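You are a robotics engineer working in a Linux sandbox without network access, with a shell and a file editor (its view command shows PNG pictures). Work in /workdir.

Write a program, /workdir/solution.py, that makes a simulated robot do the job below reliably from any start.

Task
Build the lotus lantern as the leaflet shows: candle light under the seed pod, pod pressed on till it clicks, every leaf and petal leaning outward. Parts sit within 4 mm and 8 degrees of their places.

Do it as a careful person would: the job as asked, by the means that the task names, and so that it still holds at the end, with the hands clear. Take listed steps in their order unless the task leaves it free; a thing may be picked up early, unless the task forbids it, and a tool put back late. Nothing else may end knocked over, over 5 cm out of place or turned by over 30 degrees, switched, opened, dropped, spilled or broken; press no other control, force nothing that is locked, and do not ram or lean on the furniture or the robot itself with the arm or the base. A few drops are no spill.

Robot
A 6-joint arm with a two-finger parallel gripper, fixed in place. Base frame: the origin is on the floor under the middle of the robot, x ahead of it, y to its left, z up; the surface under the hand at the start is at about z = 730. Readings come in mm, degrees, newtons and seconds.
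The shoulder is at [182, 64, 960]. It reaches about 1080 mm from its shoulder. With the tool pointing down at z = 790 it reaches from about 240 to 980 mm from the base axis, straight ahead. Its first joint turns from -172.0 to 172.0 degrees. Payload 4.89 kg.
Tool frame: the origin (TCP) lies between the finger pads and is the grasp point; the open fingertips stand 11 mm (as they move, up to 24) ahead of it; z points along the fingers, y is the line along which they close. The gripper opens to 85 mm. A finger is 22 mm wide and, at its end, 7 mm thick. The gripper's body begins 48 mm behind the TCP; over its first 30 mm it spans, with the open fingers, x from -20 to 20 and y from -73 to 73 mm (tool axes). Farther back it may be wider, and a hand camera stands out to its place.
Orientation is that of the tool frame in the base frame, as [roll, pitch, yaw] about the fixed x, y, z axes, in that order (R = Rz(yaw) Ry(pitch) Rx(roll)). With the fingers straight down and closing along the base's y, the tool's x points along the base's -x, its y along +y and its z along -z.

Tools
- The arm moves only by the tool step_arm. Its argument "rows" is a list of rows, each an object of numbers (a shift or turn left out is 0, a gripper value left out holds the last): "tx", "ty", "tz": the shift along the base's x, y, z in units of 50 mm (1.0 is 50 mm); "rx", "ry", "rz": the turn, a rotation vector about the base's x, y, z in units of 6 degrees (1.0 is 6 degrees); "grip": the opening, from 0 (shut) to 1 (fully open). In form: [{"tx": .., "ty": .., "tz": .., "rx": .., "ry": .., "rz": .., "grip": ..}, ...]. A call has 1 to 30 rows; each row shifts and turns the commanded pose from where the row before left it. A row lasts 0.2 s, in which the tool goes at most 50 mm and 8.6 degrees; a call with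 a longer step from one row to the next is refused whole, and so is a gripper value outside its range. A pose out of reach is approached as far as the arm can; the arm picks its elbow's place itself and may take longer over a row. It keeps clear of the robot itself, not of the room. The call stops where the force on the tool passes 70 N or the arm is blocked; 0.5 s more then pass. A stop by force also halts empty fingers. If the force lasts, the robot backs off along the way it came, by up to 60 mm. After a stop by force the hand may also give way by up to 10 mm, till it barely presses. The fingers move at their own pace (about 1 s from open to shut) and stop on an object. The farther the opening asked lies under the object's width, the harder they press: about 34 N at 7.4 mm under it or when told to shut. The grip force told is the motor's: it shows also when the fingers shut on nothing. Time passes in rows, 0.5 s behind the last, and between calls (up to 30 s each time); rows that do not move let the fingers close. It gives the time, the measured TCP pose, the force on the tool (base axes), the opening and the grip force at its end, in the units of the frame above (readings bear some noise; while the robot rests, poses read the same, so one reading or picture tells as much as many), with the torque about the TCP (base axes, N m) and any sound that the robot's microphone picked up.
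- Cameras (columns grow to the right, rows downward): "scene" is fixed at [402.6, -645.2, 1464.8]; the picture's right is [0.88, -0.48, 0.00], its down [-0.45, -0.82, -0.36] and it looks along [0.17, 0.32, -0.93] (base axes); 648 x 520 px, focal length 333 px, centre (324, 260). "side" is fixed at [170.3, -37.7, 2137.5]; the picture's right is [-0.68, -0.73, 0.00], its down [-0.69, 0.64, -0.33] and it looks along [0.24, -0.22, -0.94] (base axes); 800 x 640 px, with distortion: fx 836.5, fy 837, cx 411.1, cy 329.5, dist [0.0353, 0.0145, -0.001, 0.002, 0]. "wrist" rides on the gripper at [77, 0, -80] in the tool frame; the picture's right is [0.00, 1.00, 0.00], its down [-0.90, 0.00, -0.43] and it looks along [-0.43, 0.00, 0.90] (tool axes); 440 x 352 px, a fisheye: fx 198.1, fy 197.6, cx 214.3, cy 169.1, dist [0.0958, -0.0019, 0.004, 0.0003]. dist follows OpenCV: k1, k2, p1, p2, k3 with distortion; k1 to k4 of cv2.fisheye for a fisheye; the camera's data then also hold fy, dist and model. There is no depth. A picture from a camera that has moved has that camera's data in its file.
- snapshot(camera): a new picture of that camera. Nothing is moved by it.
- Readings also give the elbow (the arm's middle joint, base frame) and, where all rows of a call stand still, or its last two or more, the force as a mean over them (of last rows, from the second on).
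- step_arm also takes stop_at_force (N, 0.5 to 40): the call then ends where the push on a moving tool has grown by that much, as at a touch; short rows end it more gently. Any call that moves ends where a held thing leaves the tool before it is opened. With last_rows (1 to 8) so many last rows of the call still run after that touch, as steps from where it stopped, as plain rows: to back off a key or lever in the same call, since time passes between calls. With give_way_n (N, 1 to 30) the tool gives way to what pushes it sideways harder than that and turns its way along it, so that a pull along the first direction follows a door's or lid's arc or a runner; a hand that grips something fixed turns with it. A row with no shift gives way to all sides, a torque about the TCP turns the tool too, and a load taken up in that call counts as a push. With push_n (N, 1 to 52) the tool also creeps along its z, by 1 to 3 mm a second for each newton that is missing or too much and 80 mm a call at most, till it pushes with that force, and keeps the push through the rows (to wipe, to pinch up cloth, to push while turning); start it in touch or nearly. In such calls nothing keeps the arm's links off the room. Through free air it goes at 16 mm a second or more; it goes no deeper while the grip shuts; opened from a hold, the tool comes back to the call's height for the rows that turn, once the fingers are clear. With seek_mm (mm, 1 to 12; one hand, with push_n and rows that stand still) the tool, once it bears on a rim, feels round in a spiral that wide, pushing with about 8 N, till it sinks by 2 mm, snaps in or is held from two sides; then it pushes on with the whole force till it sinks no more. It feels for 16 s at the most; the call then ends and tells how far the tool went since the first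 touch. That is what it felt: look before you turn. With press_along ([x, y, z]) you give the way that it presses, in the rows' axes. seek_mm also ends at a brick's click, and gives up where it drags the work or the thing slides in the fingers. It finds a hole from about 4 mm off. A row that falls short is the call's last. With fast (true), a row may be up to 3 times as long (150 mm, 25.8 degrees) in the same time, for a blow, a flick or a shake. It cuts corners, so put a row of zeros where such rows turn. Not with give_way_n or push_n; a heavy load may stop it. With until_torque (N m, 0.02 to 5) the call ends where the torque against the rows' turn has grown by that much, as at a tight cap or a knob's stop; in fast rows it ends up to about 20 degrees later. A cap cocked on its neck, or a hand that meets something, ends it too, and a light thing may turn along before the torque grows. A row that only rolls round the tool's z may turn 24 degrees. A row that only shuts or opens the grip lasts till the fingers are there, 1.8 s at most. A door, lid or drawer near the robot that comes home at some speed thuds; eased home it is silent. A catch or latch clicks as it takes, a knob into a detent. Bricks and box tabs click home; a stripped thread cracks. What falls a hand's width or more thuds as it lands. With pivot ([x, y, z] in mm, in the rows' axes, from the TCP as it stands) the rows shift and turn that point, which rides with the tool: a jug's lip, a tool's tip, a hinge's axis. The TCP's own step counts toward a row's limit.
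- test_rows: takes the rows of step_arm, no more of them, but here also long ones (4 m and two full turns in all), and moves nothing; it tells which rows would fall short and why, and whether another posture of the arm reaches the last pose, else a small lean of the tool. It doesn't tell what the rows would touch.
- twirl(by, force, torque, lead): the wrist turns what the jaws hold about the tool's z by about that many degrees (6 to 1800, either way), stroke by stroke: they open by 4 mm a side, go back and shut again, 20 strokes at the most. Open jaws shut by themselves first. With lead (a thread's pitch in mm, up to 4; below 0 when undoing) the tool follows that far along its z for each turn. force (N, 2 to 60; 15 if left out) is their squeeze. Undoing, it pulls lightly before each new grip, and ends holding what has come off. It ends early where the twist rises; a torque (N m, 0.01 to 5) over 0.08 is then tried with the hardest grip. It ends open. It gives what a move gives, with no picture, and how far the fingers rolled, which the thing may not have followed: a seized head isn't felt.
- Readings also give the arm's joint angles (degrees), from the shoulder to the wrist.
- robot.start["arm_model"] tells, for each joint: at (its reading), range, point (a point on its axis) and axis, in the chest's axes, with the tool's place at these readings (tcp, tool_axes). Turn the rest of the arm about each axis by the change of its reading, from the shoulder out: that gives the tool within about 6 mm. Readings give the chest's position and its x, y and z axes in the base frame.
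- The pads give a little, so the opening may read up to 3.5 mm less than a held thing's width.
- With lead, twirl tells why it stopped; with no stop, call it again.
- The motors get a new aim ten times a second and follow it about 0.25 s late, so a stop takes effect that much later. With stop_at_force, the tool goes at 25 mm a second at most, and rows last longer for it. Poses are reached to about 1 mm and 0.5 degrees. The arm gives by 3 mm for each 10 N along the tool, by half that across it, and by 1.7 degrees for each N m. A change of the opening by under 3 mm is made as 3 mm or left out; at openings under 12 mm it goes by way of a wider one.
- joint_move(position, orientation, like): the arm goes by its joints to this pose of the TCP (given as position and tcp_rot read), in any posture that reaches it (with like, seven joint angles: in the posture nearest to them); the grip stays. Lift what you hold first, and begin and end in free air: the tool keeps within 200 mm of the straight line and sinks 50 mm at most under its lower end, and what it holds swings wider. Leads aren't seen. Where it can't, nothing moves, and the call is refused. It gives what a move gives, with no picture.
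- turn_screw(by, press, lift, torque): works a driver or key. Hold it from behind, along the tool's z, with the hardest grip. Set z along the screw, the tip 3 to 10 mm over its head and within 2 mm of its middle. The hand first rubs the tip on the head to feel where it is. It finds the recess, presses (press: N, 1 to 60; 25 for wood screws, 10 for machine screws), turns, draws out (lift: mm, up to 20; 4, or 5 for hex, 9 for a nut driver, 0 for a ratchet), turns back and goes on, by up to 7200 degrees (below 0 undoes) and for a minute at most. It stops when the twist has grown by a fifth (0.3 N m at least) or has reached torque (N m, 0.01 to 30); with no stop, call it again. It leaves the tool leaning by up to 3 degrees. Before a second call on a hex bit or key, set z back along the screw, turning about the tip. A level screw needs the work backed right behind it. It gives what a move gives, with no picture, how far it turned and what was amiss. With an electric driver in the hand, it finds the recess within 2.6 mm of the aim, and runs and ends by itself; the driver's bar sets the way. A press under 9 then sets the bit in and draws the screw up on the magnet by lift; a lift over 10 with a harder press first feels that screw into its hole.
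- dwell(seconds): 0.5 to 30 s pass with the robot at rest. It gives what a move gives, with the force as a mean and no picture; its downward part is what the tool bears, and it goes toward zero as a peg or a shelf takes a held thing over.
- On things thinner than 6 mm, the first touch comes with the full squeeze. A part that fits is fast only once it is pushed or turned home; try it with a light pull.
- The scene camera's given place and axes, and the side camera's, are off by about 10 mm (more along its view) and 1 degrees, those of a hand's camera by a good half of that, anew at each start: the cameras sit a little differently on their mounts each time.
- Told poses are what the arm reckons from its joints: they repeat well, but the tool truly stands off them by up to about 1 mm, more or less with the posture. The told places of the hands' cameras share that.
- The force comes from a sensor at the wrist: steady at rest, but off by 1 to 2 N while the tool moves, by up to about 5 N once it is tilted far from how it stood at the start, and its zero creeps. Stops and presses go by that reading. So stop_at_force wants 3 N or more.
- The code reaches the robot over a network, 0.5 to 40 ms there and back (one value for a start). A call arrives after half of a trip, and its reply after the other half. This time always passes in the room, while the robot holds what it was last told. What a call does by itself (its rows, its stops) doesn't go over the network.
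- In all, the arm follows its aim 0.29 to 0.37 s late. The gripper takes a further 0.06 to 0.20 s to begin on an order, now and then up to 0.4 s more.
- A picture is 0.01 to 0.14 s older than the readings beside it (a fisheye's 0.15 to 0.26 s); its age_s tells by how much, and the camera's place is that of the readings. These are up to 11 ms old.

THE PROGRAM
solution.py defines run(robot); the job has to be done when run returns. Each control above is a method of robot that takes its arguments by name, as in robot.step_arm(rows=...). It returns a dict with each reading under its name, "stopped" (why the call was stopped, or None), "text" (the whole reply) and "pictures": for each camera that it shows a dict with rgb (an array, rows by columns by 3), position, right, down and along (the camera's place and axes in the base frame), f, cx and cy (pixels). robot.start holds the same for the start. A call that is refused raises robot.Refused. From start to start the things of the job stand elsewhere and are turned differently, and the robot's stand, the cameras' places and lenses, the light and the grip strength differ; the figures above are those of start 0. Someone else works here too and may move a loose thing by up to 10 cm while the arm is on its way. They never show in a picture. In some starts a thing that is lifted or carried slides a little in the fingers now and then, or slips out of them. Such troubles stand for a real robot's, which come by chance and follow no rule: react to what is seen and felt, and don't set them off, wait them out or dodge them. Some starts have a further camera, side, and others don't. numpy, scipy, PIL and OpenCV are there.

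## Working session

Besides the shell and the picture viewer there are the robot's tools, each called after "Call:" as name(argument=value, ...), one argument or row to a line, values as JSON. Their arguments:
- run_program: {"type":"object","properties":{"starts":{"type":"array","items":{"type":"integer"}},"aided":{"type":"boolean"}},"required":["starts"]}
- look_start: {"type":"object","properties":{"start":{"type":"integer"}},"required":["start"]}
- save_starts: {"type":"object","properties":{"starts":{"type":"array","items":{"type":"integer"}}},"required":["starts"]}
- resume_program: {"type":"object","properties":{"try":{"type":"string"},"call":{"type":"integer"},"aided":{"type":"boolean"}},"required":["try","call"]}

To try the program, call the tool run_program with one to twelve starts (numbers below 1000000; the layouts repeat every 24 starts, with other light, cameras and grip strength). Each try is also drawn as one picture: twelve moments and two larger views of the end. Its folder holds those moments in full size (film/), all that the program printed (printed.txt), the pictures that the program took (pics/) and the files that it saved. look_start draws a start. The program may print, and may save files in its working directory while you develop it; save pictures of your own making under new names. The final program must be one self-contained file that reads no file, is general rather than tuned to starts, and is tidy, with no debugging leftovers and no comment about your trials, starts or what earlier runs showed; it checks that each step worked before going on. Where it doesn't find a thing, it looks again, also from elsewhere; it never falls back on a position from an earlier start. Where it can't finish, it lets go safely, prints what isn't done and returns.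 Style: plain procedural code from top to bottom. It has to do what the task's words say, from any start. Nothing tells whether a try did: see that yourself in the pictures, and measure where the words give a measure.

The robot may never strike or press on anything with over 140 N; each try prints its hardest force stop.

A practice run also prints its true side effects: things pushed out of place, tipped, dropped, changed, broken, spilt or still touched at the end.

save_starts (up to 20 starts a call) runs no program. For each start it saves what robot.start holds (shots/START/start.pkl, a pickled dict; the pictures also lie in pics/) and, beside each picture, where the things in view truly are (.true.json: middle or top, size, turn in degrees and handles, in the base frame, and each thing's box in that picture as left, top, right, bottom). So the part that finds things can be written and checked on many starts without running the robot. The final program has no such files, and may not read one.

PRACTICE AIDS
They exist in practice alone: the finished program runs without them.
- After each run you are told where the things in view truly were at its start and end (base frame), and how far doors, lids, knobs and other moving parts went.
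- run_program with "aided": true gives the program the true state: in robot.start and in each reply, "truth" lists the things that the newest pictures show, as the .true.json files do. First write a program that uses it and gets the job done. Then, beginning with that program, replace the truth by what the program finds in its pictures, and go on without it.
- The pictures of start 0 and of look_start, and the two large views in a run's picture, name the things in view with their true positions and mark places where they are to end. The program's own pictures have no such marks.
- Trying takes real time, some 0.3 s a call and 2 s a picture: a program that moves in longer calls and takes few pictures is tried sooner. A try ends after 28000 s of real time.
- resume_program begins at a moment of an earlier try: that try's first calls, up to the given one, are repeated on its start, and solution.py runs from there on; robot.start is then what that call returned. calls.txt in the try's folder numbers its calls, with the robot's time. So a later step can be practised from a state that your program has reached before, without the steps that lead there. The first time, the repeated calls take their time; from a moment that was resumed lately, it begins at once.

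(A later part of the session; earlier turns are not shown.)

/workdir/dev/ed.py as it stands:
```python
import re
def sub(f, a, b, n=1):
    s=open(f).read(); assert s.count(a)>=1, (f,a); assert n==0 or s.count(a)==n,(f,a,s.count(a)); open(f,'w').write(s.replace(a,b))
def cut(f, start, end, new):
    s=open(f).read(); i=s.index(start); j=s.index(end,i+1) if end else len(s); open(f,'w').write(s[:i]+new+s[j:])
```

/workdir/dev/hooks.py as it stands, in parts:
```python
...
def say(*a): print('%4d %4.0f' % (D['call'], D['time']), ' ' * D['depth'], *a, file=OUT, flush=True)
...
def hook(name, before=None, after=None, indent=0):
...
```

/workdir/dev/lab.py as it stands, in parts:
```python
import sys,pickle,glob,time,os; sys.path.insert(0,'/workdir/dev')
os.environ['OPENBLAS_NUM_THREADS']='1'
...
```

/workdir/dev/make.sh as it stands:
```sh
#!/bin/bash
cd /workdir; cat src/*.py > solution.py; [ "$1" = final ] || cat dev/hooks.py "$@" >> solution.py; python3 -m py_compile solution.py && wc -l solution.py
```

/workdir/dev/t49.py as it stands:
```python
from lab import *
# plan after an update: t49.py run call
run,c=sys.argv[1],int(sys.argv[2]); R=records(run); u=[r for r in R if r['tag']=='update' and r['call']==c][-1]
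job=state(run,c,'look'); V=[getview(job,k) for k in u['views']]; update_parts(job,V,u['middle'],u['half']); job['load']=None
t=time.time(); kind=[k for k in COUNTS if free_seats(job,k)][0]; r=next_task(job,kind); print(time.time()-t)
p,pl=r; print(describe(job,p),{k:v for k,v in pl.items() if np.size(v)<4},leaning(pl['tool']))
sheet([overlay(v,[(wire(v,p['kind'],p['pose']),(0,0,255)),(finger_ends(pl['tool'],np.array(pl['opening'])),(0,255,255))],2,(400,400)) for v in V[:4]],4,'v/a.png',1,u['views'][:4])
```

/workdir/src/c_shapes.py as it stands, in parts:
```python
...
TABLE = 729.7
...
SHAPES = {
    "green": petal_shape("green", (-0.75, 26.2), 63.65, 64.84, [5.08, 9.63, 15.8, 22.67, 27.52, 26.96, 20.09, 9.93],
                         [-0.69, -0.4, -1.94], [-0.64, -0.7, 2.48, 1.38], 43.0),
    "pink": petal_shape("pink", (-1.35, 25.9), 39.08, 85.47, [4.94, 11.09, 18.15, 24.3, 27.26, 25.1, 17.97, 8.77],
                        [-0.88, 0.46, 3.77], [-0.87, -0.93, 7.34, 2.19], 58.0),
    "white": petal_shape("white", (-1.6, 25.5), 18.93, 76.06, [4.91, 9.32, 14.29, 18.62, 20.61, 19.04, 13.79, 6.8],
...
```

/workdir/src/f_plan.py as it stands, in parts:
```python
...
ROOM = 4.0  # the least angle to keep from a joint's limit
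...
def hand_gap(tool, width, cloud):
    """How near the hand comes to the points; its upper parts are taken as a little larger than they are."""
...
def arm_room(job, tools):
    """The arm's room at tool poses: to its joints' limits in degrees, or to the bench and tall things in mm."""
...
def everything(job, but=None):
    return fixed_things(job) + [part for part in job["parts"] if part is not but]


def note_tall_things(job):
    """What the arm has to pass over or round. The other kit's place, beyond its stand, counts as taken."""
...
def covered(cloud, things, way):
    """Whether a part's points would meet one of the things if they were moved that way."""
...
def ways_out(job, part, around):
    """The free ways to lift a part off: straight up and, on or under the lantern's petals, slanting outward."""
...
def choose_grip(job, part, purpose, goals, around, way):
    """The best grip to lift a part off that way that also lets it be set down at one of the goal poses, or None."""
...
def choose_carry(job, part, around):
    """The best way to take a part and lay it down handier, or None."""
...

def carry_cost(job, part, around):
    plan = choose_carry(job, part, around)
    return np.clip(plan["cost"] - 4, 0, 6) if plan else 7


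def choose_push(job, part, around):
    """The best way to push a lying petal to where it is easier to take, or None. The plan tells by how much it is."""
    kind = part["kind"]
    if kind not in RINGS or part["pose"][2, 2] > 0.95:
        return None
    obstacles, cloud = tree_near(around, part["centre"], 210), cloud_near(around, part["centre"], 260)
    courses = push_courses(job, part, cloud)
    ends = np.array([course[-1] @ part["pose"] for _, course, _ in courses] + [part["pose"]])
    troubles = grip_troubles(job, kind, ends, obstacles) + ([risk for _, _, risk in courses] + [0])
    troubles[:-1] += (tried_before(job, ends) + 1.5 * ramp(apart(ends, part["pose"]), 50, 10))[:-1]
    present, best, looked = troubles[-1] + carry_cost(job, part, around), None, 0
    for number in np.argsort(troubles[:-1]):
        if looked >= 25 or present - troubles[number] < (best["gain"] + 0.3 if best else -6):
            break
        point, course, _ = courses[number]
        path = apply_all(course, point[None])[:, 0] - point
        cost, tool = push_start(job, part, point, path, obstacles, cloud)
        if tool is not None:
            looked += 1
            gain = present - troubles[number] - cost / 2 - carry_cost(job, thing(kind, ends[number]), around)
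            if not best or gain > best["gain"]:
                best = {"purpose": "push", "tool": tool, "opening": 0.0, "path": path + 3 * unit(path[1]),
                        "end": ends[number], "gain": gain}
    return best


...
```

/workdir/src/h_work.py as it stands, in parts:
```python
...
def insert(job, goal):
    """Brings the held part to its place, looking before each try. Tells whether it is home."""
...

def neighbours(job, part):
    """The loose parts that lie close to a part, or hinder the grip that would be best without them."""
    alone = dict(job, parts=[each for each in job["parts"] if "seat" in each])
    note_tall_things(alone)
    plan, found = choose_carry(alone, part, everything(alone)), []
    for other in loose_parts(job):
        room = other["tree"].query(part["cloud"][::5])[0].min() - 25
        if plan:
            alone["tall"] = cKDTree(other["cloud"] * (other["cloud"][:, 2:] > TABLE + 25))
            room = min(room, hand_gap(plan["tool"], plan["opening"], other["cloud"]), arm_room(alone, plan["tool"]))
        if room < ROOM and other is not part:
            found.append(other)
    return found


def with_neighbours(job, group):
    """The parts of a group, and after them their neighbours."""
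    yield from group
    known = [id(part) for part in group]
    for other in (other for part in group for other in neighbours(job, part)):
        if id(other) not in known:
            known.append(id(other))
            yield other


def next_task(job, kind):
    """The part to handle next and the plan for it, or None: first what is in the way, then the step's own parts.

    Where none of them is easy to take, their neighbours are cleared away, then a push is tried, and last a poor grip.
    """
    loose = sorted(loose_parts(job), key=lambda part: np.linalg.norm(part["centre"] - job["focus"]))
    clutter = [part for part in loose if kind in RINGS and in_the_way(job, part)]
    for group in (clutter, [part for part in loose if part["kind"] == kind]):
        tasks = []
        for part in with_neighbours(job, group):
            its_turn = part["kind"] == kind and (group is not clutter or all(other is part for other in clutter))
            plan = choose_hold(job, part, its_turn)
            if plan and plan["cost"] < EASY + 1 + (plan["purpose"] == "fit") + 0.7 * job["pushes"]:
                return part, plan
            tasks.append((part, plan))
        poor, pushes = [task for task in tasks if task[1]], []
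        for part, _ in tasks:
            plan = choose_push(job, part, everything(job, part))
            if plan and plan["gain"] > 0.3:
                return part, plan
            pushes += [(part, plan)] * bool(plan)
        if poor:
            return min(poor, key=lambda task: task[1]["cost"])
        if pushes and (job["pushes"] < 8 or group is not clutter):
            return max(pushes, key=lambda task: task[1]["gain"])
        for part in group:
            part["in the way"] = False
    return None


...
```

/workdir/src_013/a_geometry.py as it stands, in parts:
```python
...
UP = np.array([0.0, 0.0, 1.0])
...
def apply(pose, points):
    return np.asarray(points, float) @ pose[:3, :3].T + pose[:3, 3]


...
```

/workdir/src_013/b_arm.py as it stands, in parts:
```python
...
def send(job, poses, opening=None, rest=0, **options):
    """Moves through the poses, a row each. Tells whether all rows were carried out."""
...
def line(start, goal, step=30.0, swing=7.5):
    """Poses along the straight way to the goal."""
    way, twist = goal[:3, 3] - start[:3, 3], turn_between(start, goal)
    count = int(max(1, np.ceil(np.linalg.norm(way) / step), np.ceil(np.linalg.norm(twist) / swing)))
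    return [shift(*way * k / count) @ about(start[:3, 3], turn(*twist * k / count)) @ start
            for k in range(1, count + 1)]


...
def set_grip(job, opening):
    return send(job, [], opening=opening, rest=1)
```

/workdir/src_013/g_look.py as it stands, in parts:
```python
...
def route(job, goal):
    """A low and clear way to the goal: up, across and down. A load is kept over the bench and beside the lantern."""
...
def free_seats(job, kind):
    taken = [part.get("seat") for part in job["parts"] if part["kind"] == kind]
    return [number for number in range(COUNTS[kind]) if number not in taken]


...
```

View /workdir/v/a.png

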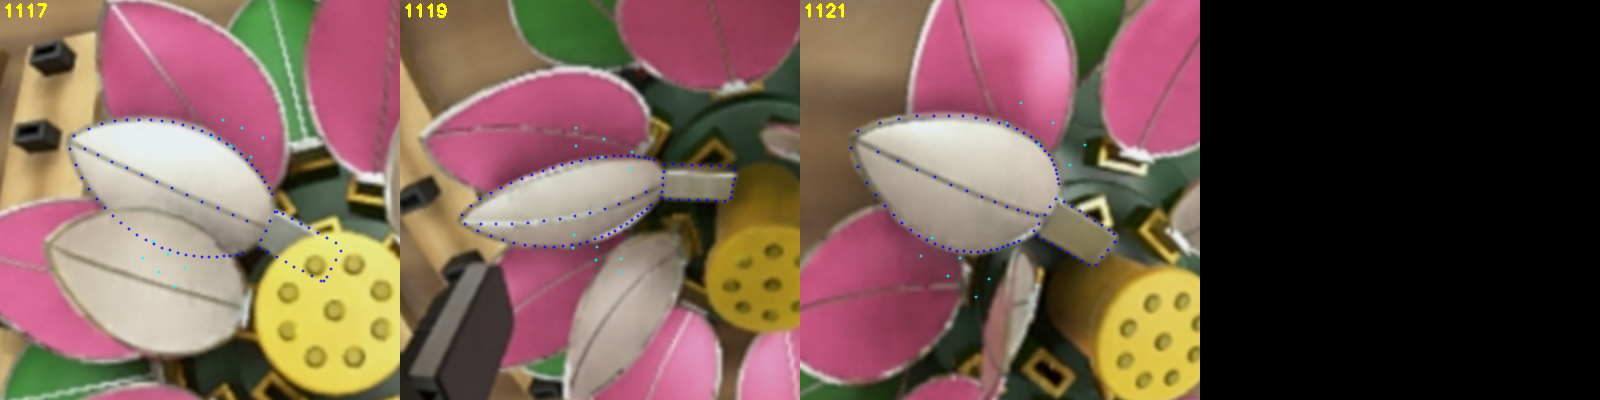

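```bash
cd /workdir && python3 - <<'EOF'
import sys; sys.path.insert(0,'/workdir/dev')
from ed import *
B,E,F,G,H=['/workdir/src/%s.py'%n for n in ('b_arm','e_find','f_plan','g_look','h_work')]
cut(F,'def carry_cost(job, part, around):','def choose_push(','''def lifting_cost(job, part, around):
    """How poor the best grip is that lifts a part straight up."""
    free = next(ways_out(job, part, around), None) is UP
    plan = free and choose_grip(job, part, "carry", part["pose"][None], around, UP)
    return np.clip(plan["cost"] - 4, 0, 6) if plan else 7


''')
sub(F,'carry_cost(','lifting_cost(',2)
cut(H,'def neighbours(job, part):','def next_task(','''def neighbours(job, part, lifted):
    """The parts that lie close to a part or hinder its best grip: loose ones, and seated ones of the kind to be lifted."""
    alone = dict(job, parts=[each for each in job["parts"] if "seat" in each and each["kind"] != lifted])
    note_tall_things(alone)
    plan, found = choose_carry(alone, part, everything(alone)), []
    for other in job["parts"]:
        room = other["tree"].query(part["cloud"][::5])[0].min() - (8 if "seat" in other else 25)
        if plan:
            alone["tall"] = cKDTree(other["cloud"] * (other["cloud"][:, 2:] > TABLE + 25))
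            room = min(room, hand_gap(plan["tool"], plan["opening"], other["cloud"]), arm_room(alone, plan["tool"]))
        if other is not part and ("seat" not in other or other["kind"] == lifted):
            found += [other] * bool(room < ROOM or covered(part["cloud"], [other], UP))
    return sorted(found, key=lambda other: "seat" in other)


def with_neighbours(job, group, lifted):
    """The parts of a group, and after them their neighbours."""
    yield from group
    known = [id(part) for part in group]
    for other in (other for part in group for other in neighbours(job, part, lifted)):
        if id(other) not in known:
            known.append(id(other))
            yield other


''')
sub(H,'with_neighbours(job, group):','with_neighbours(job, group, kind if group is clutter else None):')
EOF
python3 dev/t49.py 011_start247 1121
cat > dev/drop.py <<'EOF'


# ======== DEV: let some petals fall over the lantern, to practise getting them back
D['limit'] = 3400; D['dropped'] = set()
def b_insert(job, goal):
    key = job['load'][0], len(free_seats(job, job['load'][0]))
    if key in DROPS and key not in D['dropped']: D['dropped'].add(key); D['drop'] = True
hook('insert', b_insert)
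_travel = travel
def travel(job, goal, opening=None):
    if not D.pop('drop', False): return _travel(job, goal, opening)
    poses = route(job, goal); chance = np.random.default_rng(D['call'])
    fine = [q for a, b in zip([job['aim']] + poses, poses) for q in line(a, b, 12)]
    r = np.array([np.linalg.norm((apply(p @ job['load'][1], SHAPES[job['load'][0]]['centre']) - job['base'][:3, 3])[:2]) for p in fine])
    k = chance.choice(np.flatnonzero(r < 125)) if (r < 125).any() else len(r) - 1
    send(job, fine[:k + 1], rest=1); send(job, [], opening=job['width'] + 12, rest=4); set_grip(job, 0)
    say('DROPPED', job['load'][0], 'r%d' % r[k], 'z%d' % (fine[k][2, 3] - TABLE), job['width']); return False
DROPS = {('white', 3), ('white', 1)}
EOF
dev/make.sh dev/drop.py
```

```text
17.454243898391724
white(-1,-50,z94 r727 roll0) {'width': np.float64(41.43858874293585), 'opening': np.float64(56.43858874293585), 'purpose': 'carry', 'cost': np.float64(2.7251913883208716), 'way': array([0., 0., 1.])} 24.99687683982119
2087 solution.py
```

Call:
run_program(
  starts=[265,266,268,269,272,274,275,277,278,279],
  aided=true,
)

```text
start 265: the program ran to its end; ended at 2616 s after 1668 calls; force stops 0; side effects: none; picture: runs/015_start265/film.png
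truly, at the start (base frame, mm): green leaf middle [798.0, 510.0, 732.0], turned -14.0 degrees; green leaf middle [710.0, 673.0, 739.0], turned -20.0 degrees; green leaf middle [433.0, 356.0, 732.0], turned 176.0 degrees; green leaf middle [559.0, 298.0, 732.0], turned -172.0 degrees; pink petal middle [115.0, 488.0, 787.0], turned 90.0 degrees; pink petal middle [150.0, 695.0, 744.0], turned -63.0 degrees; pink petal middle [115.0, 632.0, 787.0], turned 90.0 degrees; pink petal middle [23.0, 768.0, 734.0], turned 6.0 degrees; pink petal middle [243.0, 506.0, 736.0], turned -107.0 degrees; pink petal middle [216.0, 318.0, 734.0], turned -60.0 degrees; pink petal middle [219.0, 635.0, 744.0], turned 177.0 degrees; pink petal middle [242.0, 708.0, 736.0], turned -95.0 degrees; white petal middle [368.0, 417.0, 736.0], turned -104.0 degrees; white petal middle [265.0, 379.0, 736.0], turned -160.0 degrees; white petal middle [731.0, 614.0, 737.0], turned 79.0 degrees; white petal middle [588.0, 476.0, 748.0], turned -16.0 degrees
truly, at the end (base frame, mm): green leaf middle [479.0, 622.0, 770.0], turned 23.0 degrees; green leaf middle [339.0, 679.0, 770.0], turned 113.0 degrees; green leaf middle [281.0, 539.0, 770.0], turned -157.0 degrees; green leaf middle [421.0, 481.0, 770.0], turned -67.0 degrees; pink petal middle [321.0, 639.0, 801.0], turned 135.0 degrees; pink petal middle [380.0, 664.0, 801.0], turned 90.0 degrees; pink petal middle [440.0, 521.0, 801.0], turned -45.0 degrees; pink petal middle [321.0, 520.0, 801.0], turned -135.0 degrees; pink petal middle [296.0, 580.0, 801.0], turned -180.0 degrees; pink petal middle [439.0, 640.0, 801.0], turned 45.0 degrees; pink petal middle [381.0, 496.0, 801.0], turned -90.0 degrees; pink petal middle [464.0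, 580.0, 801.0], turned 0.0 degrees; white petal middle [428.0, 580.0, 816.0], turned 0.0 degrees; white petal middle [357.0, 539.0, 816.0], turned -120.0 degrees; white petal middle [403.0, 538.0, 816.0], turned -60.0 degrees; white petal middle [333.0, 580.0, 816.0], turned -180.0 degrees
Not done. Parts still to be fitted: 1 white

start 266: the program ran to its end; ended at 2389 s after 1443 calls; force stops 0; side effects: none; picture: runs/015_start266/film.png
truly, at the start (base frame, mm): green leaf middle [509.0, -410.0, 732.0], turned 32.0 degrees; green leaf middle [702.0, -683.0, 739.0], turned 96.0 degrees; green leaf middle [744.0, -789.0, 732.0], turned -16.0 degrees; green leaf middle [461.0, -688.0, 732.0], turned 23.0 degrees; pink petal middle [422.0, -122.0, 734.0], turned 158.0 degrees; pink petal middle [665.0, -126.0, 734.0], turned -44.0 degrees; pink petal middle [964.0, -88.0, 734.0], turned 109.0 degrees; pink petal middle [837.0, -114.0, 734.0], turned -165.0 degrees; pink petal middle [557.0, -497.0, 734.0], turned -179.0 degrees; pink petal middle [660.0, -307.0, 746.0], turned -25.0 degrees; pink petal middle [752.0, -306.0, 749.0], turned -138.0 degrees; pink petal middle [870.0, -230.0, 739.0], turned 110.0 degrees; white petal middle [617.0, -615.0, 790.0], turned 0.0 degrees; white petal middle [554.0, -604.0, 742.0], turned 13.0 degrees; white petal middle [790.0, -535.0, 743.0], turned 100.0 degrees; white petal middle [666.0, -616.0, 761.0], turned -150.0 degrees
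truly, at the end (base frame, mm): green leaf middle [829.0, -388.0, 770.0], turned 23.0 degrees; green leaf middle [772.0, -529.0, 770.0], turned -67.0 degrees; green leaf middle [631.0, -472.0, 770.0], turned -157.0 degrees; green leaf middle [689.0, -331.0, 770.0], turned 113.0 degrees; pink petal middle [730.0, -346.0, 801.0], turned 90.0 degrees; pink petal middle [814.0, -430.0, 801.0], turned 0.0 degrees; pink petal middle [670.0, -371.0, 801.0], turned 135.0 degrees; pink petal middle [789.0, -370.0, 801.0], turned 45.0 degrees; pink petal middle [731.0, -514.0, 801.0], turned -90.0 degrees; pink petal middle [790.0, -489.0, 801.0], turned -45.0 degrees; pink petal middle [646.0, -431.0, 801.0], turned -180.0 degrees; pink petal middle [671.0, -490.0, 801.0], turned -135.0 degrees; white petal middle [689.0, -407.0, 816.0], turned 150.0 degrees; white petal middle [771.0, -406.0, 816.0], turned 30.0 degrees; white petal middle [730.0, -383.0, 816.0], turned 90.0 degrees; white petal middle [730.0, -478.0, 816.0], turned -90.0 degrees
Not done. Parts still to be fitted: 1 white

start 268: the program ran to its end; ended at 1902 s after 1274 calls; force stops 0; side effects: none; picture: runs/015_start268/film.png
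truly, at the start (base frame, mm): green leaf middle [536.0, -601.0, 768.0], turned 0.0 degrees; green leaf middle [416.0, -700.0, 732.0], turned 175.0 degrees; green leaf middle [632.0, -644.0, 738.0], turned -140.0 degrees; green leaf middle [855.0, -640.0, 732.0], turned 23.0 degrees; pink petal middle [783.0, 2.0, 734.0], turned -85.0 degrees; pink petal middle [610.0, -65.0, 787.0], turned 0.0 degrees; pink petal middle [682.0, -65.0, 787.0], turned 0.0 degrees; pink petal middle [754.0, -65.0, 787.0], turned 0.0 degrees; pink petal middle [487.0, -98.0, 749.0], turned -62.0 degrees; pink petal middle [384.0, -282.0, 734.0], turned 147.0 degrees; pink petal middle [548.0, -158.0, 744.0], turned 85.0 degrees; pink petal middle [757.0, -151.0, 747.0], turned 0.0 degrees; white petal middle [468.0, -247.0, 736.0], turned -177.0 degrees; white petal middle [565.0, -508.0, 790.0], turned 9.0 degrees; white petal middle [808.0, -479.0, 759.0], turned 17.0 degrees; white petal middle [752.0, -670.0, 736.0], turned 57.0 degrees
truly, at the end (base frame, mm): green leaf middle [671.0, -429.0, 770.0], turned -67.0 degrees; green leaf middle [729.0, -289.0, 770.0], turned 23.0 degrees; green leaf middle [531.0, -372.0, 770.0], turned -157.0 degrees; green leaf middle [588.0, -231.0, 770.0], turned 113.0 degrees; pink petal middle [630.0, -246.0, 801.0], turned 90.0 degrees; pink petal middle [689.0, -271.0, 801.0], turned 45.0 degrees; pink petal middle [714.0, -330.0, 801.0], turned 0.0 degrees; pink petal middle [546.0, -331.0, 801.0], turned -180.0 degrees; pink petal middle [571.0, -390.0, 801.0], turned -135.0 degrees; pink petal middle [570.0, -271.0, 801.0], turned 135.0 degrees; pink petal middle [689.0, -389.0, 801.0], turned -45.0 degrees; pink petal middle [630.0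, -414.0, 801.0], turned -90.0 degrees; white petal middle [589.0, -354.0, 816.0], turned -150.0 degrees; white petal middle [671.0, -354.0, 816.0], turned -30.0 degrees; white petal middle [630.0, -378.0, 816.0], turned -90.0 degrees; white petal middle [671.0, -306.0, 816.0], turned 30.0 degrees
The lantern is built.

start 269: the program ran to its end; ended at 1548 s after 1036 calls; force stops 0; side effects: none; picture: runs/015_start269/film.png
truly, at the start (base frame, mm): green leaf middle [439.0, -514.0, 732.0], turned -153.0 degrees; green leaf middle [711.0, -669.0, 732.0], turned -82.0 degrees; green leaf middle [670.0, -562.0, 740.0], turned 85.0 degrees; green leaf middle [847.0, -554.0, 752.0], turned -31.0 degrees; pink petal middle [521.0, 30.0, 734.0], turned -18.0 degrees; pink petal middle [837.0, 40.0, 734.0], turned -125.0 degrees; pink petal middle [667.0, -73.0, 746.0], turned 32.0 degrees; pink petal middle [834.0, -43.0, 787.0], turned -4.0 degrees; pink petal middle [576.0, -241.0, 734.0], turned -96.0 degrees; pink petal middle [863.0, -296.0, 734.0], turned -132.0 degrees; pink petal middle [743.0, 35.0, 734.0], turned -50.0 degrees; pink petal middle [828.0, -122.0, 787.0], turned -4.0 degrees; white petal middle [640.0, -632.0, 736.0], turned 18.0 degrees; white petal middle [883.0, -349.0, 736.0], turned 44.0 degrees; white petal middle [803.0, -667.0, 736.0], turned -117.0 degrees; white petal middle [573.0, -380.0, 736.0], turned 21.0 degrees
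truly, at the end (base frame, mm): green leaf middle [771.0, -379.0, 770.0], turned -67.0 degrees; green leaf middle [631.0, -322.0, 770.0], turned -157.0 degrees; green leaf middle [829.0, -239.0, 770.0], turned 23.0 degrees; green leaf middle [688.0, -181.0, 770.0], turned 113.0 degrees; pink petal middle [730.0, -196.0, 801.0], turned 90.0 degrees; pink petal middle [670.0, -221.0, 801.0], turned 135.0 degrees; pink petal middle [814.0, -280.0, 801.0], turned 0.0 degrees; pink petal middle [789.0, -221.0, 801.0], turned 45.0 degrees; pink petal middle [646.0, -280.0, 801.0], turned -180.0 degrees; pink petal middle [790.0, -339.0, 801.0], turned -45.0 degrees; pink petal middle [730.0, -364.0, 801.0], turned -90.0 degrees; pink petal middle [671.0, -340.0, 801.0], turned -135.0 degrees; white petal middle [730.0, -328.0, 816.0], turned -90.0 degrees; white petal middle [688.0, -257.0, 811.0], turned 150.0 degrees; white petal middle [772.0, -636.0, 736.0], turned -124.0 degrees; white petal middle [771.0, -256.0, 816.0], turned 30.0 degrees
CRASH

start 272: the program ran to its end; ended at 2145 s after 1417 calls; force stops 0; side effects: none; picture: runs/015_start272/film.png
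truly, at the start (base frame, mm): green leaf middle [630.0, -633.0, 738.0], turned 75.0 degrees; green leaf middle [430.0, -425.0, 732.0], turned -161.0 degrees; green leaf middle [873.0, -681.0, 732.0], turned 128.0 degrees; green leaf middle [691.0, -788.0, 732.0], turned -24.0 degrees; pink petal middle [538.0, -115.0, 787.0], turned 0.0 degrees; pink petal middle [610.0, -115.0, 787.0], turned 0.0 degrees; pink petal middle [410.0, -42.0, 734.0], turned 144.0 degrees; pink petal middle [699.0, -23.0, 734.0], turned 6.0 degrees; pink petal middle [383.0, -242.0, 734.0], turned 74.0 degrees; pink petal middle [557.0, -171.0, 748.0], turned 59.0 degrees; pink petal middle [679.0, -203.0, 750.0], turned -41.0 degrees; pink petal middle [883.0, -83.0, 734.0], turned 14.0 degrees; white petal middle [466.0, -532.0, 739.0], turned -47.0 degrees; white petal middle [474.0, -335.0, 736.0], turned -107.0 degrees; white petal middle [538.0, -740.0, 736.0], turned 170.0 degrees; white petal middle [775.0, -396.0, 736.0], turned 73.0 degrees
truly, at the end (base frame, mm): green leaf middle [589.0, -281.0, 770.0], turned 113.0 degrees; green leaf middle [729.0, -339.0, 770.0], turned 23.0 degrees; green leaf middle [531.0, -422.0, 770.0], turned -157.0 degrees; green leaf middle [671.0, -479.0, 770.0], turned -67.0 degrees; pink petal middle [630.0, -296.0, 801.0], turned 90.0 degrees; pink petal middle [630.0, -464.0, 801.0], turned -90.0 degrees; pink petal middle [546.0, -380.0, 801.0], turned -180.0 degrees; pink petal middle [570.0, -321.0, 801.0], turned 135.0 degrees; pink petal middle [690.0, -439.0, 801.0], turned -45.0 degrees; pink petal middle [714.0, -380.0, 801.0], turned 0.0 degrees; pink petal middle [571.0, -440.0, 801.0], turned -135.0 degrees; pink petal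 middle [689.0, -320.0, 801.0], turned 45.0 degrees; white petal middle [655.0, -416.0, 797.0], turned -89.0 degrees; white petal middle [589.0, -357.0, 816.0], turned 150.0 degrees; white petal middle [589.0, -404.0, 816.0], turned -150.0 degrees; white petal middle [630.0, -428.0, 816.0], turned -90.0 degrees
Not done. Parts still to be fitted: 1 white

start 274: the program ran to its end; ended at 2364 s after 1530 calls; force stops 0; side effects: none; picture: runs/015_start274/film.png
truly, at the start (base frame, mm): green leaf middle [463.0, -689.0, 732.0], turned 127.0 degrees; green leaf middle [573.0, -591.0, 752.0], turned -8.0 degrees; green leaf middle [873.0, -684.0, 732.0], turned -77.0 degrees; green leaf middle [760.0, -732.0, 732.0], turned -117.0 degrees; pink petal middle [612.0, 0.0, 734.0], turned -31.0 degrees; pink petal middle [608.0, -123.0, 748.0], turned 53.0 degrees; pink petal middle [732.0, -65.0, 787.0], turned 0.0 degrees; pink petal middle [804.0, -65.0, 787.0], turned 0.0 degrees; pink petal middle [803.0, -195.0, 736.0], turned 159.0 degrees; pink petal middle [491.0, -246.0, 734.0], turned -27.0 degrees; pink petal middle [676.0, -130.0, 748.0], turned 94.0 degrees; pink petal middle [401.0, -152.0, 734.0], turned -163.0 degrees; white petal middle [466.0, -389.0, 736.0], turned 140.0 degrees; white petal middle [807.0, -406.0, 736.0], turned 140.0 degrees; white petal middle [693.0, -481.0, 747.0], turned -67.0 degrees; white petal middle [809.0, -332.0, 736.0], turned 67.0 degrees
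truly, at the end (base frame, mm): green leaf middle [638.0, -231.0, 770.0], turned 113.0 degrees; green leaf middle [722.0, -429.0, 770.0], turned -67.0 degrees; green leaf middle [581.0, -372.0, 770.0], turned -157.0 degrees; green leaf middle [779.0, -288.0, 770.0], turned 23.0 degrees; pink petal middle [621.0, -390.0, 801.0], turned -135.0 degrees; pink petal middle [740.0, -389.0, 801.0], turned -45.0 degrees; pink petal middle [739.0, -270.0, 801.0], turned 45.0 degrees; pink petal middle [620.0, -271.0, 801.0], turned 135.0 degrees; pink petal middle [681.0, -414.0, 801.0], turned -90.0 degrees; pink petal middle [596.0, -330.0, 801.0], turned -180.0 degrees; pink petal middle [764.0, -329.0, 801.0], turned 0.0 degrees; pink petal middle [680.0, -246.0, 801.0], turned 90.0 degrees; white petal middle [639.0, -354.0, 816.0], turned -150.0 degrees; white petal middle [721.0, -353.0, 816.0], turned -30.0 degrees; white petal middle [681.0, -378.0, 816.0], turned -90.0 degrees; white petal middle [680.0, -282.0, 816.0], turned 90.0 degrees
Not done. Parts still to be fitted: 1 white

start 275: the program ran to its end; ended at 2004 s after 1442 calls; force stops 0; side effects: none; picture: runs/015_start275/film.png
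truly, at the start (base frame, mm): green leaf middle [575.0, 425.0, 732.0], turned -135.0 degrees; green leaf middle [555.0, 559.0, 768.0], turned 90.0 degrees; green leaf middle [669.0, 497.0, 732.0], turned 42.0 degrees; green leaf middle [562.0, 802.0, 732.0], turned 164.0 degrees; pink petal middle [177.0, 378.0, 734.0], turned -144.0 degrees; pink petal middle [-11.0, 853.0, 734.0], turned 156.0 degrees; pink petal middle [-48.0, 682.0, 741.0], turned -25.0 degrees; pink petal middle [227.0, 718.0, 734.0], turned 97.0 degrees; pink petal middle [66.0, 643.0, 746.0], turned 5.0 degrees; pink petal middle [-21.0, 458.0, 741.0], turned -90.0 degrees; pink petal middle [152.0, 696.0, 739.0], turned -28.0 degrees; pink petal middle [396.0, 730.0, 734.0], turned -46.0 degrees; white petal middle [490.0, 401.0, 739.0], turned -134.0 degrees; white petal middle [436.0, 751.0, 736.0], turned 141.0 degrees; white petal middle [317.0, 403.0, 736.0], turned -92.0 degrees; white petal middle [471.0, 600.0, 790.0], turned 87.0 degrees
truly, at the end (base frame, mm): green leaf middle [321.0, 481.0, 770.0], turned -67.0 degrees; green leaf middle [379.0, 621.0, 770.0], turned 23.0 degrees; green leaf middle [239.0, 679.0, 770.0], turned 113.0 degrees; green leaf middle [181.0, 538.0, 770.0], turned -157.0 degrees; pink petal middle [196.0, 579.0, 801.0], turned -180.0 degrees; pink petal middle [364.0, 581.0, 801.0], turned 0.0 degrees; pink petal middle [221.0, 639.0, 801.0], turned 135.0 degrees; pink petal middle [279.0, 496.0, 801.0], turned -90.0 degrees; pink petal middle [340.0, 521.0, 801.0], turned -45.0 degrees; pink petal middle [221.0, 520.0, 801.0], turned -135.0 degrees; pink petal middle [339.0, 640.0, 801.0], turned 45.0 degrees; pink petal middle [280.0, 664.0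, 801.0], turned 90.0 degrees; white petal middle [233.0, 580.0, 816.0], turned -180.0 degrees; white petal middle [304.0, 539.0, 816.0], turned -60.0 degrees; white petal middle [328.0, 580.0, 816.0], turned 0.0 degrees; white petal middle [307.0, 532.0, 776.0], turned 126.0 degrees
Not done. Parts still to be fitted: 1 white

start 277: the program ran to its end; ended at 3118 s after 1849 calls; force stops 0; side effects: lotus inner rack was pushed out of place; picture: runs/015_start277/film.png
truly, at the start (base frame, mm): green leaf middle [560.0, -529.0, 739.0], turned 164.0 degrees; green leaf middle [728.0, -677.0, 732.0], turned -160.0 degrees; green leaf middle [375.0, -367.0, 732.0], turned -54.0 degrees; green leaf middle [797.0, -578.0, 738.0], turned -100.0 degrees; pink petal middle [588.0, -15.0, 787.0], turned 0.0 degrees; pink petal middle [929.0, 67.0, 734.0], turned -73.0 degrees; pink petal middle [743.0, -3.0, 744.0], turned -102.0 degrees; pink petal middle [869.0, -33.0, 734.0], turned -123.0 degrees; pink petal middle [605.0, -143.0, 736.0], turned 14.0 degrees; pink petal middle [673.0, -113.0, 744.0], turned 121.0 degrees; pink petal middle [454.0, -26.0, 734.0], turned 158.0 degrees; pink petal middle [802.0, -143.0, 736.0], turned -158.0 degrees; white petal middle [495.0, -143.0, 736.0], turned 66.0 degrees; white petal middle [469.0, -578.0, 736.0], turned 143.0 degrees; white petal middle [490.0, -297.0, 736.0], turned -156.0 degrees; white petal middle [832.0, -322.0, 736.0], turned -53.0 degrees
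truly, at the end (base frame, mm): green leaf middle [639.0, -181.0, 770.0], turned 113.0 degrees; green leaf middle [722.0, -379.0, 770.0], turned -67.0 degrees; green leaf middle [581.0, -322.0, 770.0], turned -157.0 degrees; green leaf middle [779.0, -238.0, 770.0], turned 23.0 degrees; pink petal middle [681.0, -364.0, 801.0], turned -90.0 degrees; pink petal middle [739.0, -220.0, 801.0], turned 45.0 degrees; pink petal middle [620.0, -221.0, 801.0], turned 135.0 degrees; pink petal middle [621.0, -340.0, 801.0], turned -135.0 degrees; pink petal middle [680.0, -196.0, 801.0], turned 90.0 degrees; pink petal middle [740.0, -339.0, 801.0], turned -45.0 degrees; pink petal middle [764.0, -279.0, 801.0], turned 0.0 degrees; pink petal middle [596.0, -280.0, 801.0], turned -180.0 degrees; white petal middle [722.0, -303.0, 816.0], turned -30.0 degrees; white petal middle [598.0, -341.0, 747.0], turned -60.0 degrees; white petal middle [640.0, -304.0, 816.0], turned -150.0 degrees; white petal middle [639.0, -256.0, 816.0], turned 150.0 degrees
Not done. Parts still to be fitted: 1 white

start 278: the program ran to its end; ended at 2119 s after 1460 calls; force stops 0; side effects: none; picture: runs/015_start278/film.png
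truly, at the start (base frame, mm): green leaf middle [526.0, -569.0, 733.0], turned 134.0 degrees; green leaf middle [657.0, -547.0, 768.0], turned 0.0 degrees; green leaf middle [461.0, -382.0, 732.0], turned 172.0 degrees; green leaf middle [736.0, -571.0, 738.0], turned -65.0 degrees; pink petal middle [502.0, -122.0, 741.0], turned 3.0 degrees; pink petal middle [616.0, -151.0, 739.0], turned -41.0 degrees; pink petal middle [811.0, -102.0, 752.0], turned -169.0 degrees; pink petal middle [731.0, -27.0, 756.0], turned 7.0 degrees; pink petal middle [388.0, -46.0, 734.0], turned -128.0 degrees; pink petal middle [457.0, -199.0, 734.0], turned 164.0 degrees; pink petal middle [693.0, -150.0, 740.0], turned -175.0 degrees; pink petal middle [828.0, -223.0, 734.0], turned -86.0 degrees; white petal middle [507.0, -446.0, 743.0], turned 19.0 degrees; white petal middle [829.0, -294.0, 736.0], turned 36.0 degrees; white petal middle [768.0, -619.0, 736.0], turned 35.0 degrees; white petal middle [871.0, -554.0, 736.0], turned 105.0 degrees
truly, at the end (base frame, mm): green leaf middle [722.0, -379.0, 770.0], turned -67.0 degrees; green leaf middle [638.0, -181.0, 770.0], turned 113.0 degrees; green leaf middle [581.0, -322.0, 770.0], turned -157.0 degrees; green leaf middle [779.0, -238.0, 770.0], turned 23.0 degrees; pink petal middle [739.0, -220.0, 801.0], turned 45.0 degrees; pink petal middle [740.0, -339.0, 801.0], turned -45.0 degrees; pink petal middle [679.0, -196.0, 801.0], turned 90.0 degrees; pink petal middle [680.0, -364.0, 801.0], turned -90.0 degrees; pink petal middle [764.0, -279.0, 801.0], turned 0.0 degrees; pink petal middle [620.0, -221.0, 801.0], turned 135.0 degrees; pink petal middle [596.0, -280.0, 801.0], turned -180.0 degrees; pink petal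 middle [620.0, -339.0, 801.0], turned -135.0 degrees; white petal middle [721.0, -256.0, 816.0], turned 30.0 degrees; white petal middle [722.0, -303.0, 816.0], turned -30.0 degrees; white petal middle [680.0, -232.0, 816.0], turned 90.0 degrees; white petal middle [680.0, -328.0, 816.0], turned -90.0 degrees
The lantern is built.

start 279: the program ran to its end; ended at 3401 s after 1887 calls; force stops 0; side effects: none; picture: runs/015_start279/film.png
truly, at the start (base frame, mm): green leaf middle [418.0, -497.0, 732.0], turned -86.0 degrees; green leaf middle [772.0, -682.0, 732.0], turned 136.0 degrees; green leaf middle [637.0, -545.0, 747.0], turned 145.0 degrees; green leaf middle [749.0, -555.0, 768.0], turned 0.0 degrees; pink petal middle [384.0, -145.0, 734.0], turned 27.0 degrees; pink petal middle [566.0, -13.0, 740.0], turned 12.0 degrees; pink petal middle [690.0, -121.0, 756.0], turned -21.0 degrees; pink petal middle [713.0, 38.0, 734.0], turned 145.0 degrees; pink petal middle [867.0, -1.0, 734.0], turned 3.0 degrees; pink petal middle [597.0, -164.0, 742.0], turned 24.0 degrees; pink petal middle [436.0, -387.0, 734.0], turned -149.0 degrees; pink petal middle [764.0, -223.0, 734.0], turned -137.0 degrees; white petal middle [405.0, -241.0, 736.0], turned 160.0 degrees; white petal middle [451.0, -475.0, 736.0], turned 108.0 degrees; white petal middle [562.0, -621.0, 741.0], turned 95.0 degrees; white petal middle [715.0, -433.0, 747.0], turned -163.0 degrees
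truly, at the end (base frame, mm): green leaf middle [531.0, -321.0, 770.0], turned -157.0 degrees; green leaf middle [589.0, -181.0, 770.0], turned 113.0 degrees; green leaf middle [672.0, -379.0, 770.0], turned -67.0 degrees; green leaf middle [729.0, -239.0, 770.0], turned 23.0 degrees; pink petal middle [630.0, -196.0, 801.0], turned 90.0 degrees; pink petal middle [714.0, -280.0, 801.0], turned 0.0 degrees; pink petal middle [689.0, -220.0, 801.0], turned 45.0 degrees; pink petal middle [571.0, -221.0, 801.0], turned 135.0 degrees; pink petal middle [571.0, -340.0, 801.0], turned -135.0 degrees; pink petal middle [690.0, -339.0, 801.0], turned -45.0 degrees; pink petal middle [546.0, -280.0, 801.0], turned -180.0 degrees; pink petal middle [631.0, -364.0, 801.0], turned -90.0 degrees; white petal middle [671.0, -256.0, 816.0], turned 30.0 degrees; white petal middle [632.0, -232.0, 816.0], turned 90.0 degrees; white petal middle [589.0, -304.0, 816.0], turned -150.0 degrees; white petal middle [672.0, -303.0, 816.0], turned -30.0 degrees
CRASH
```

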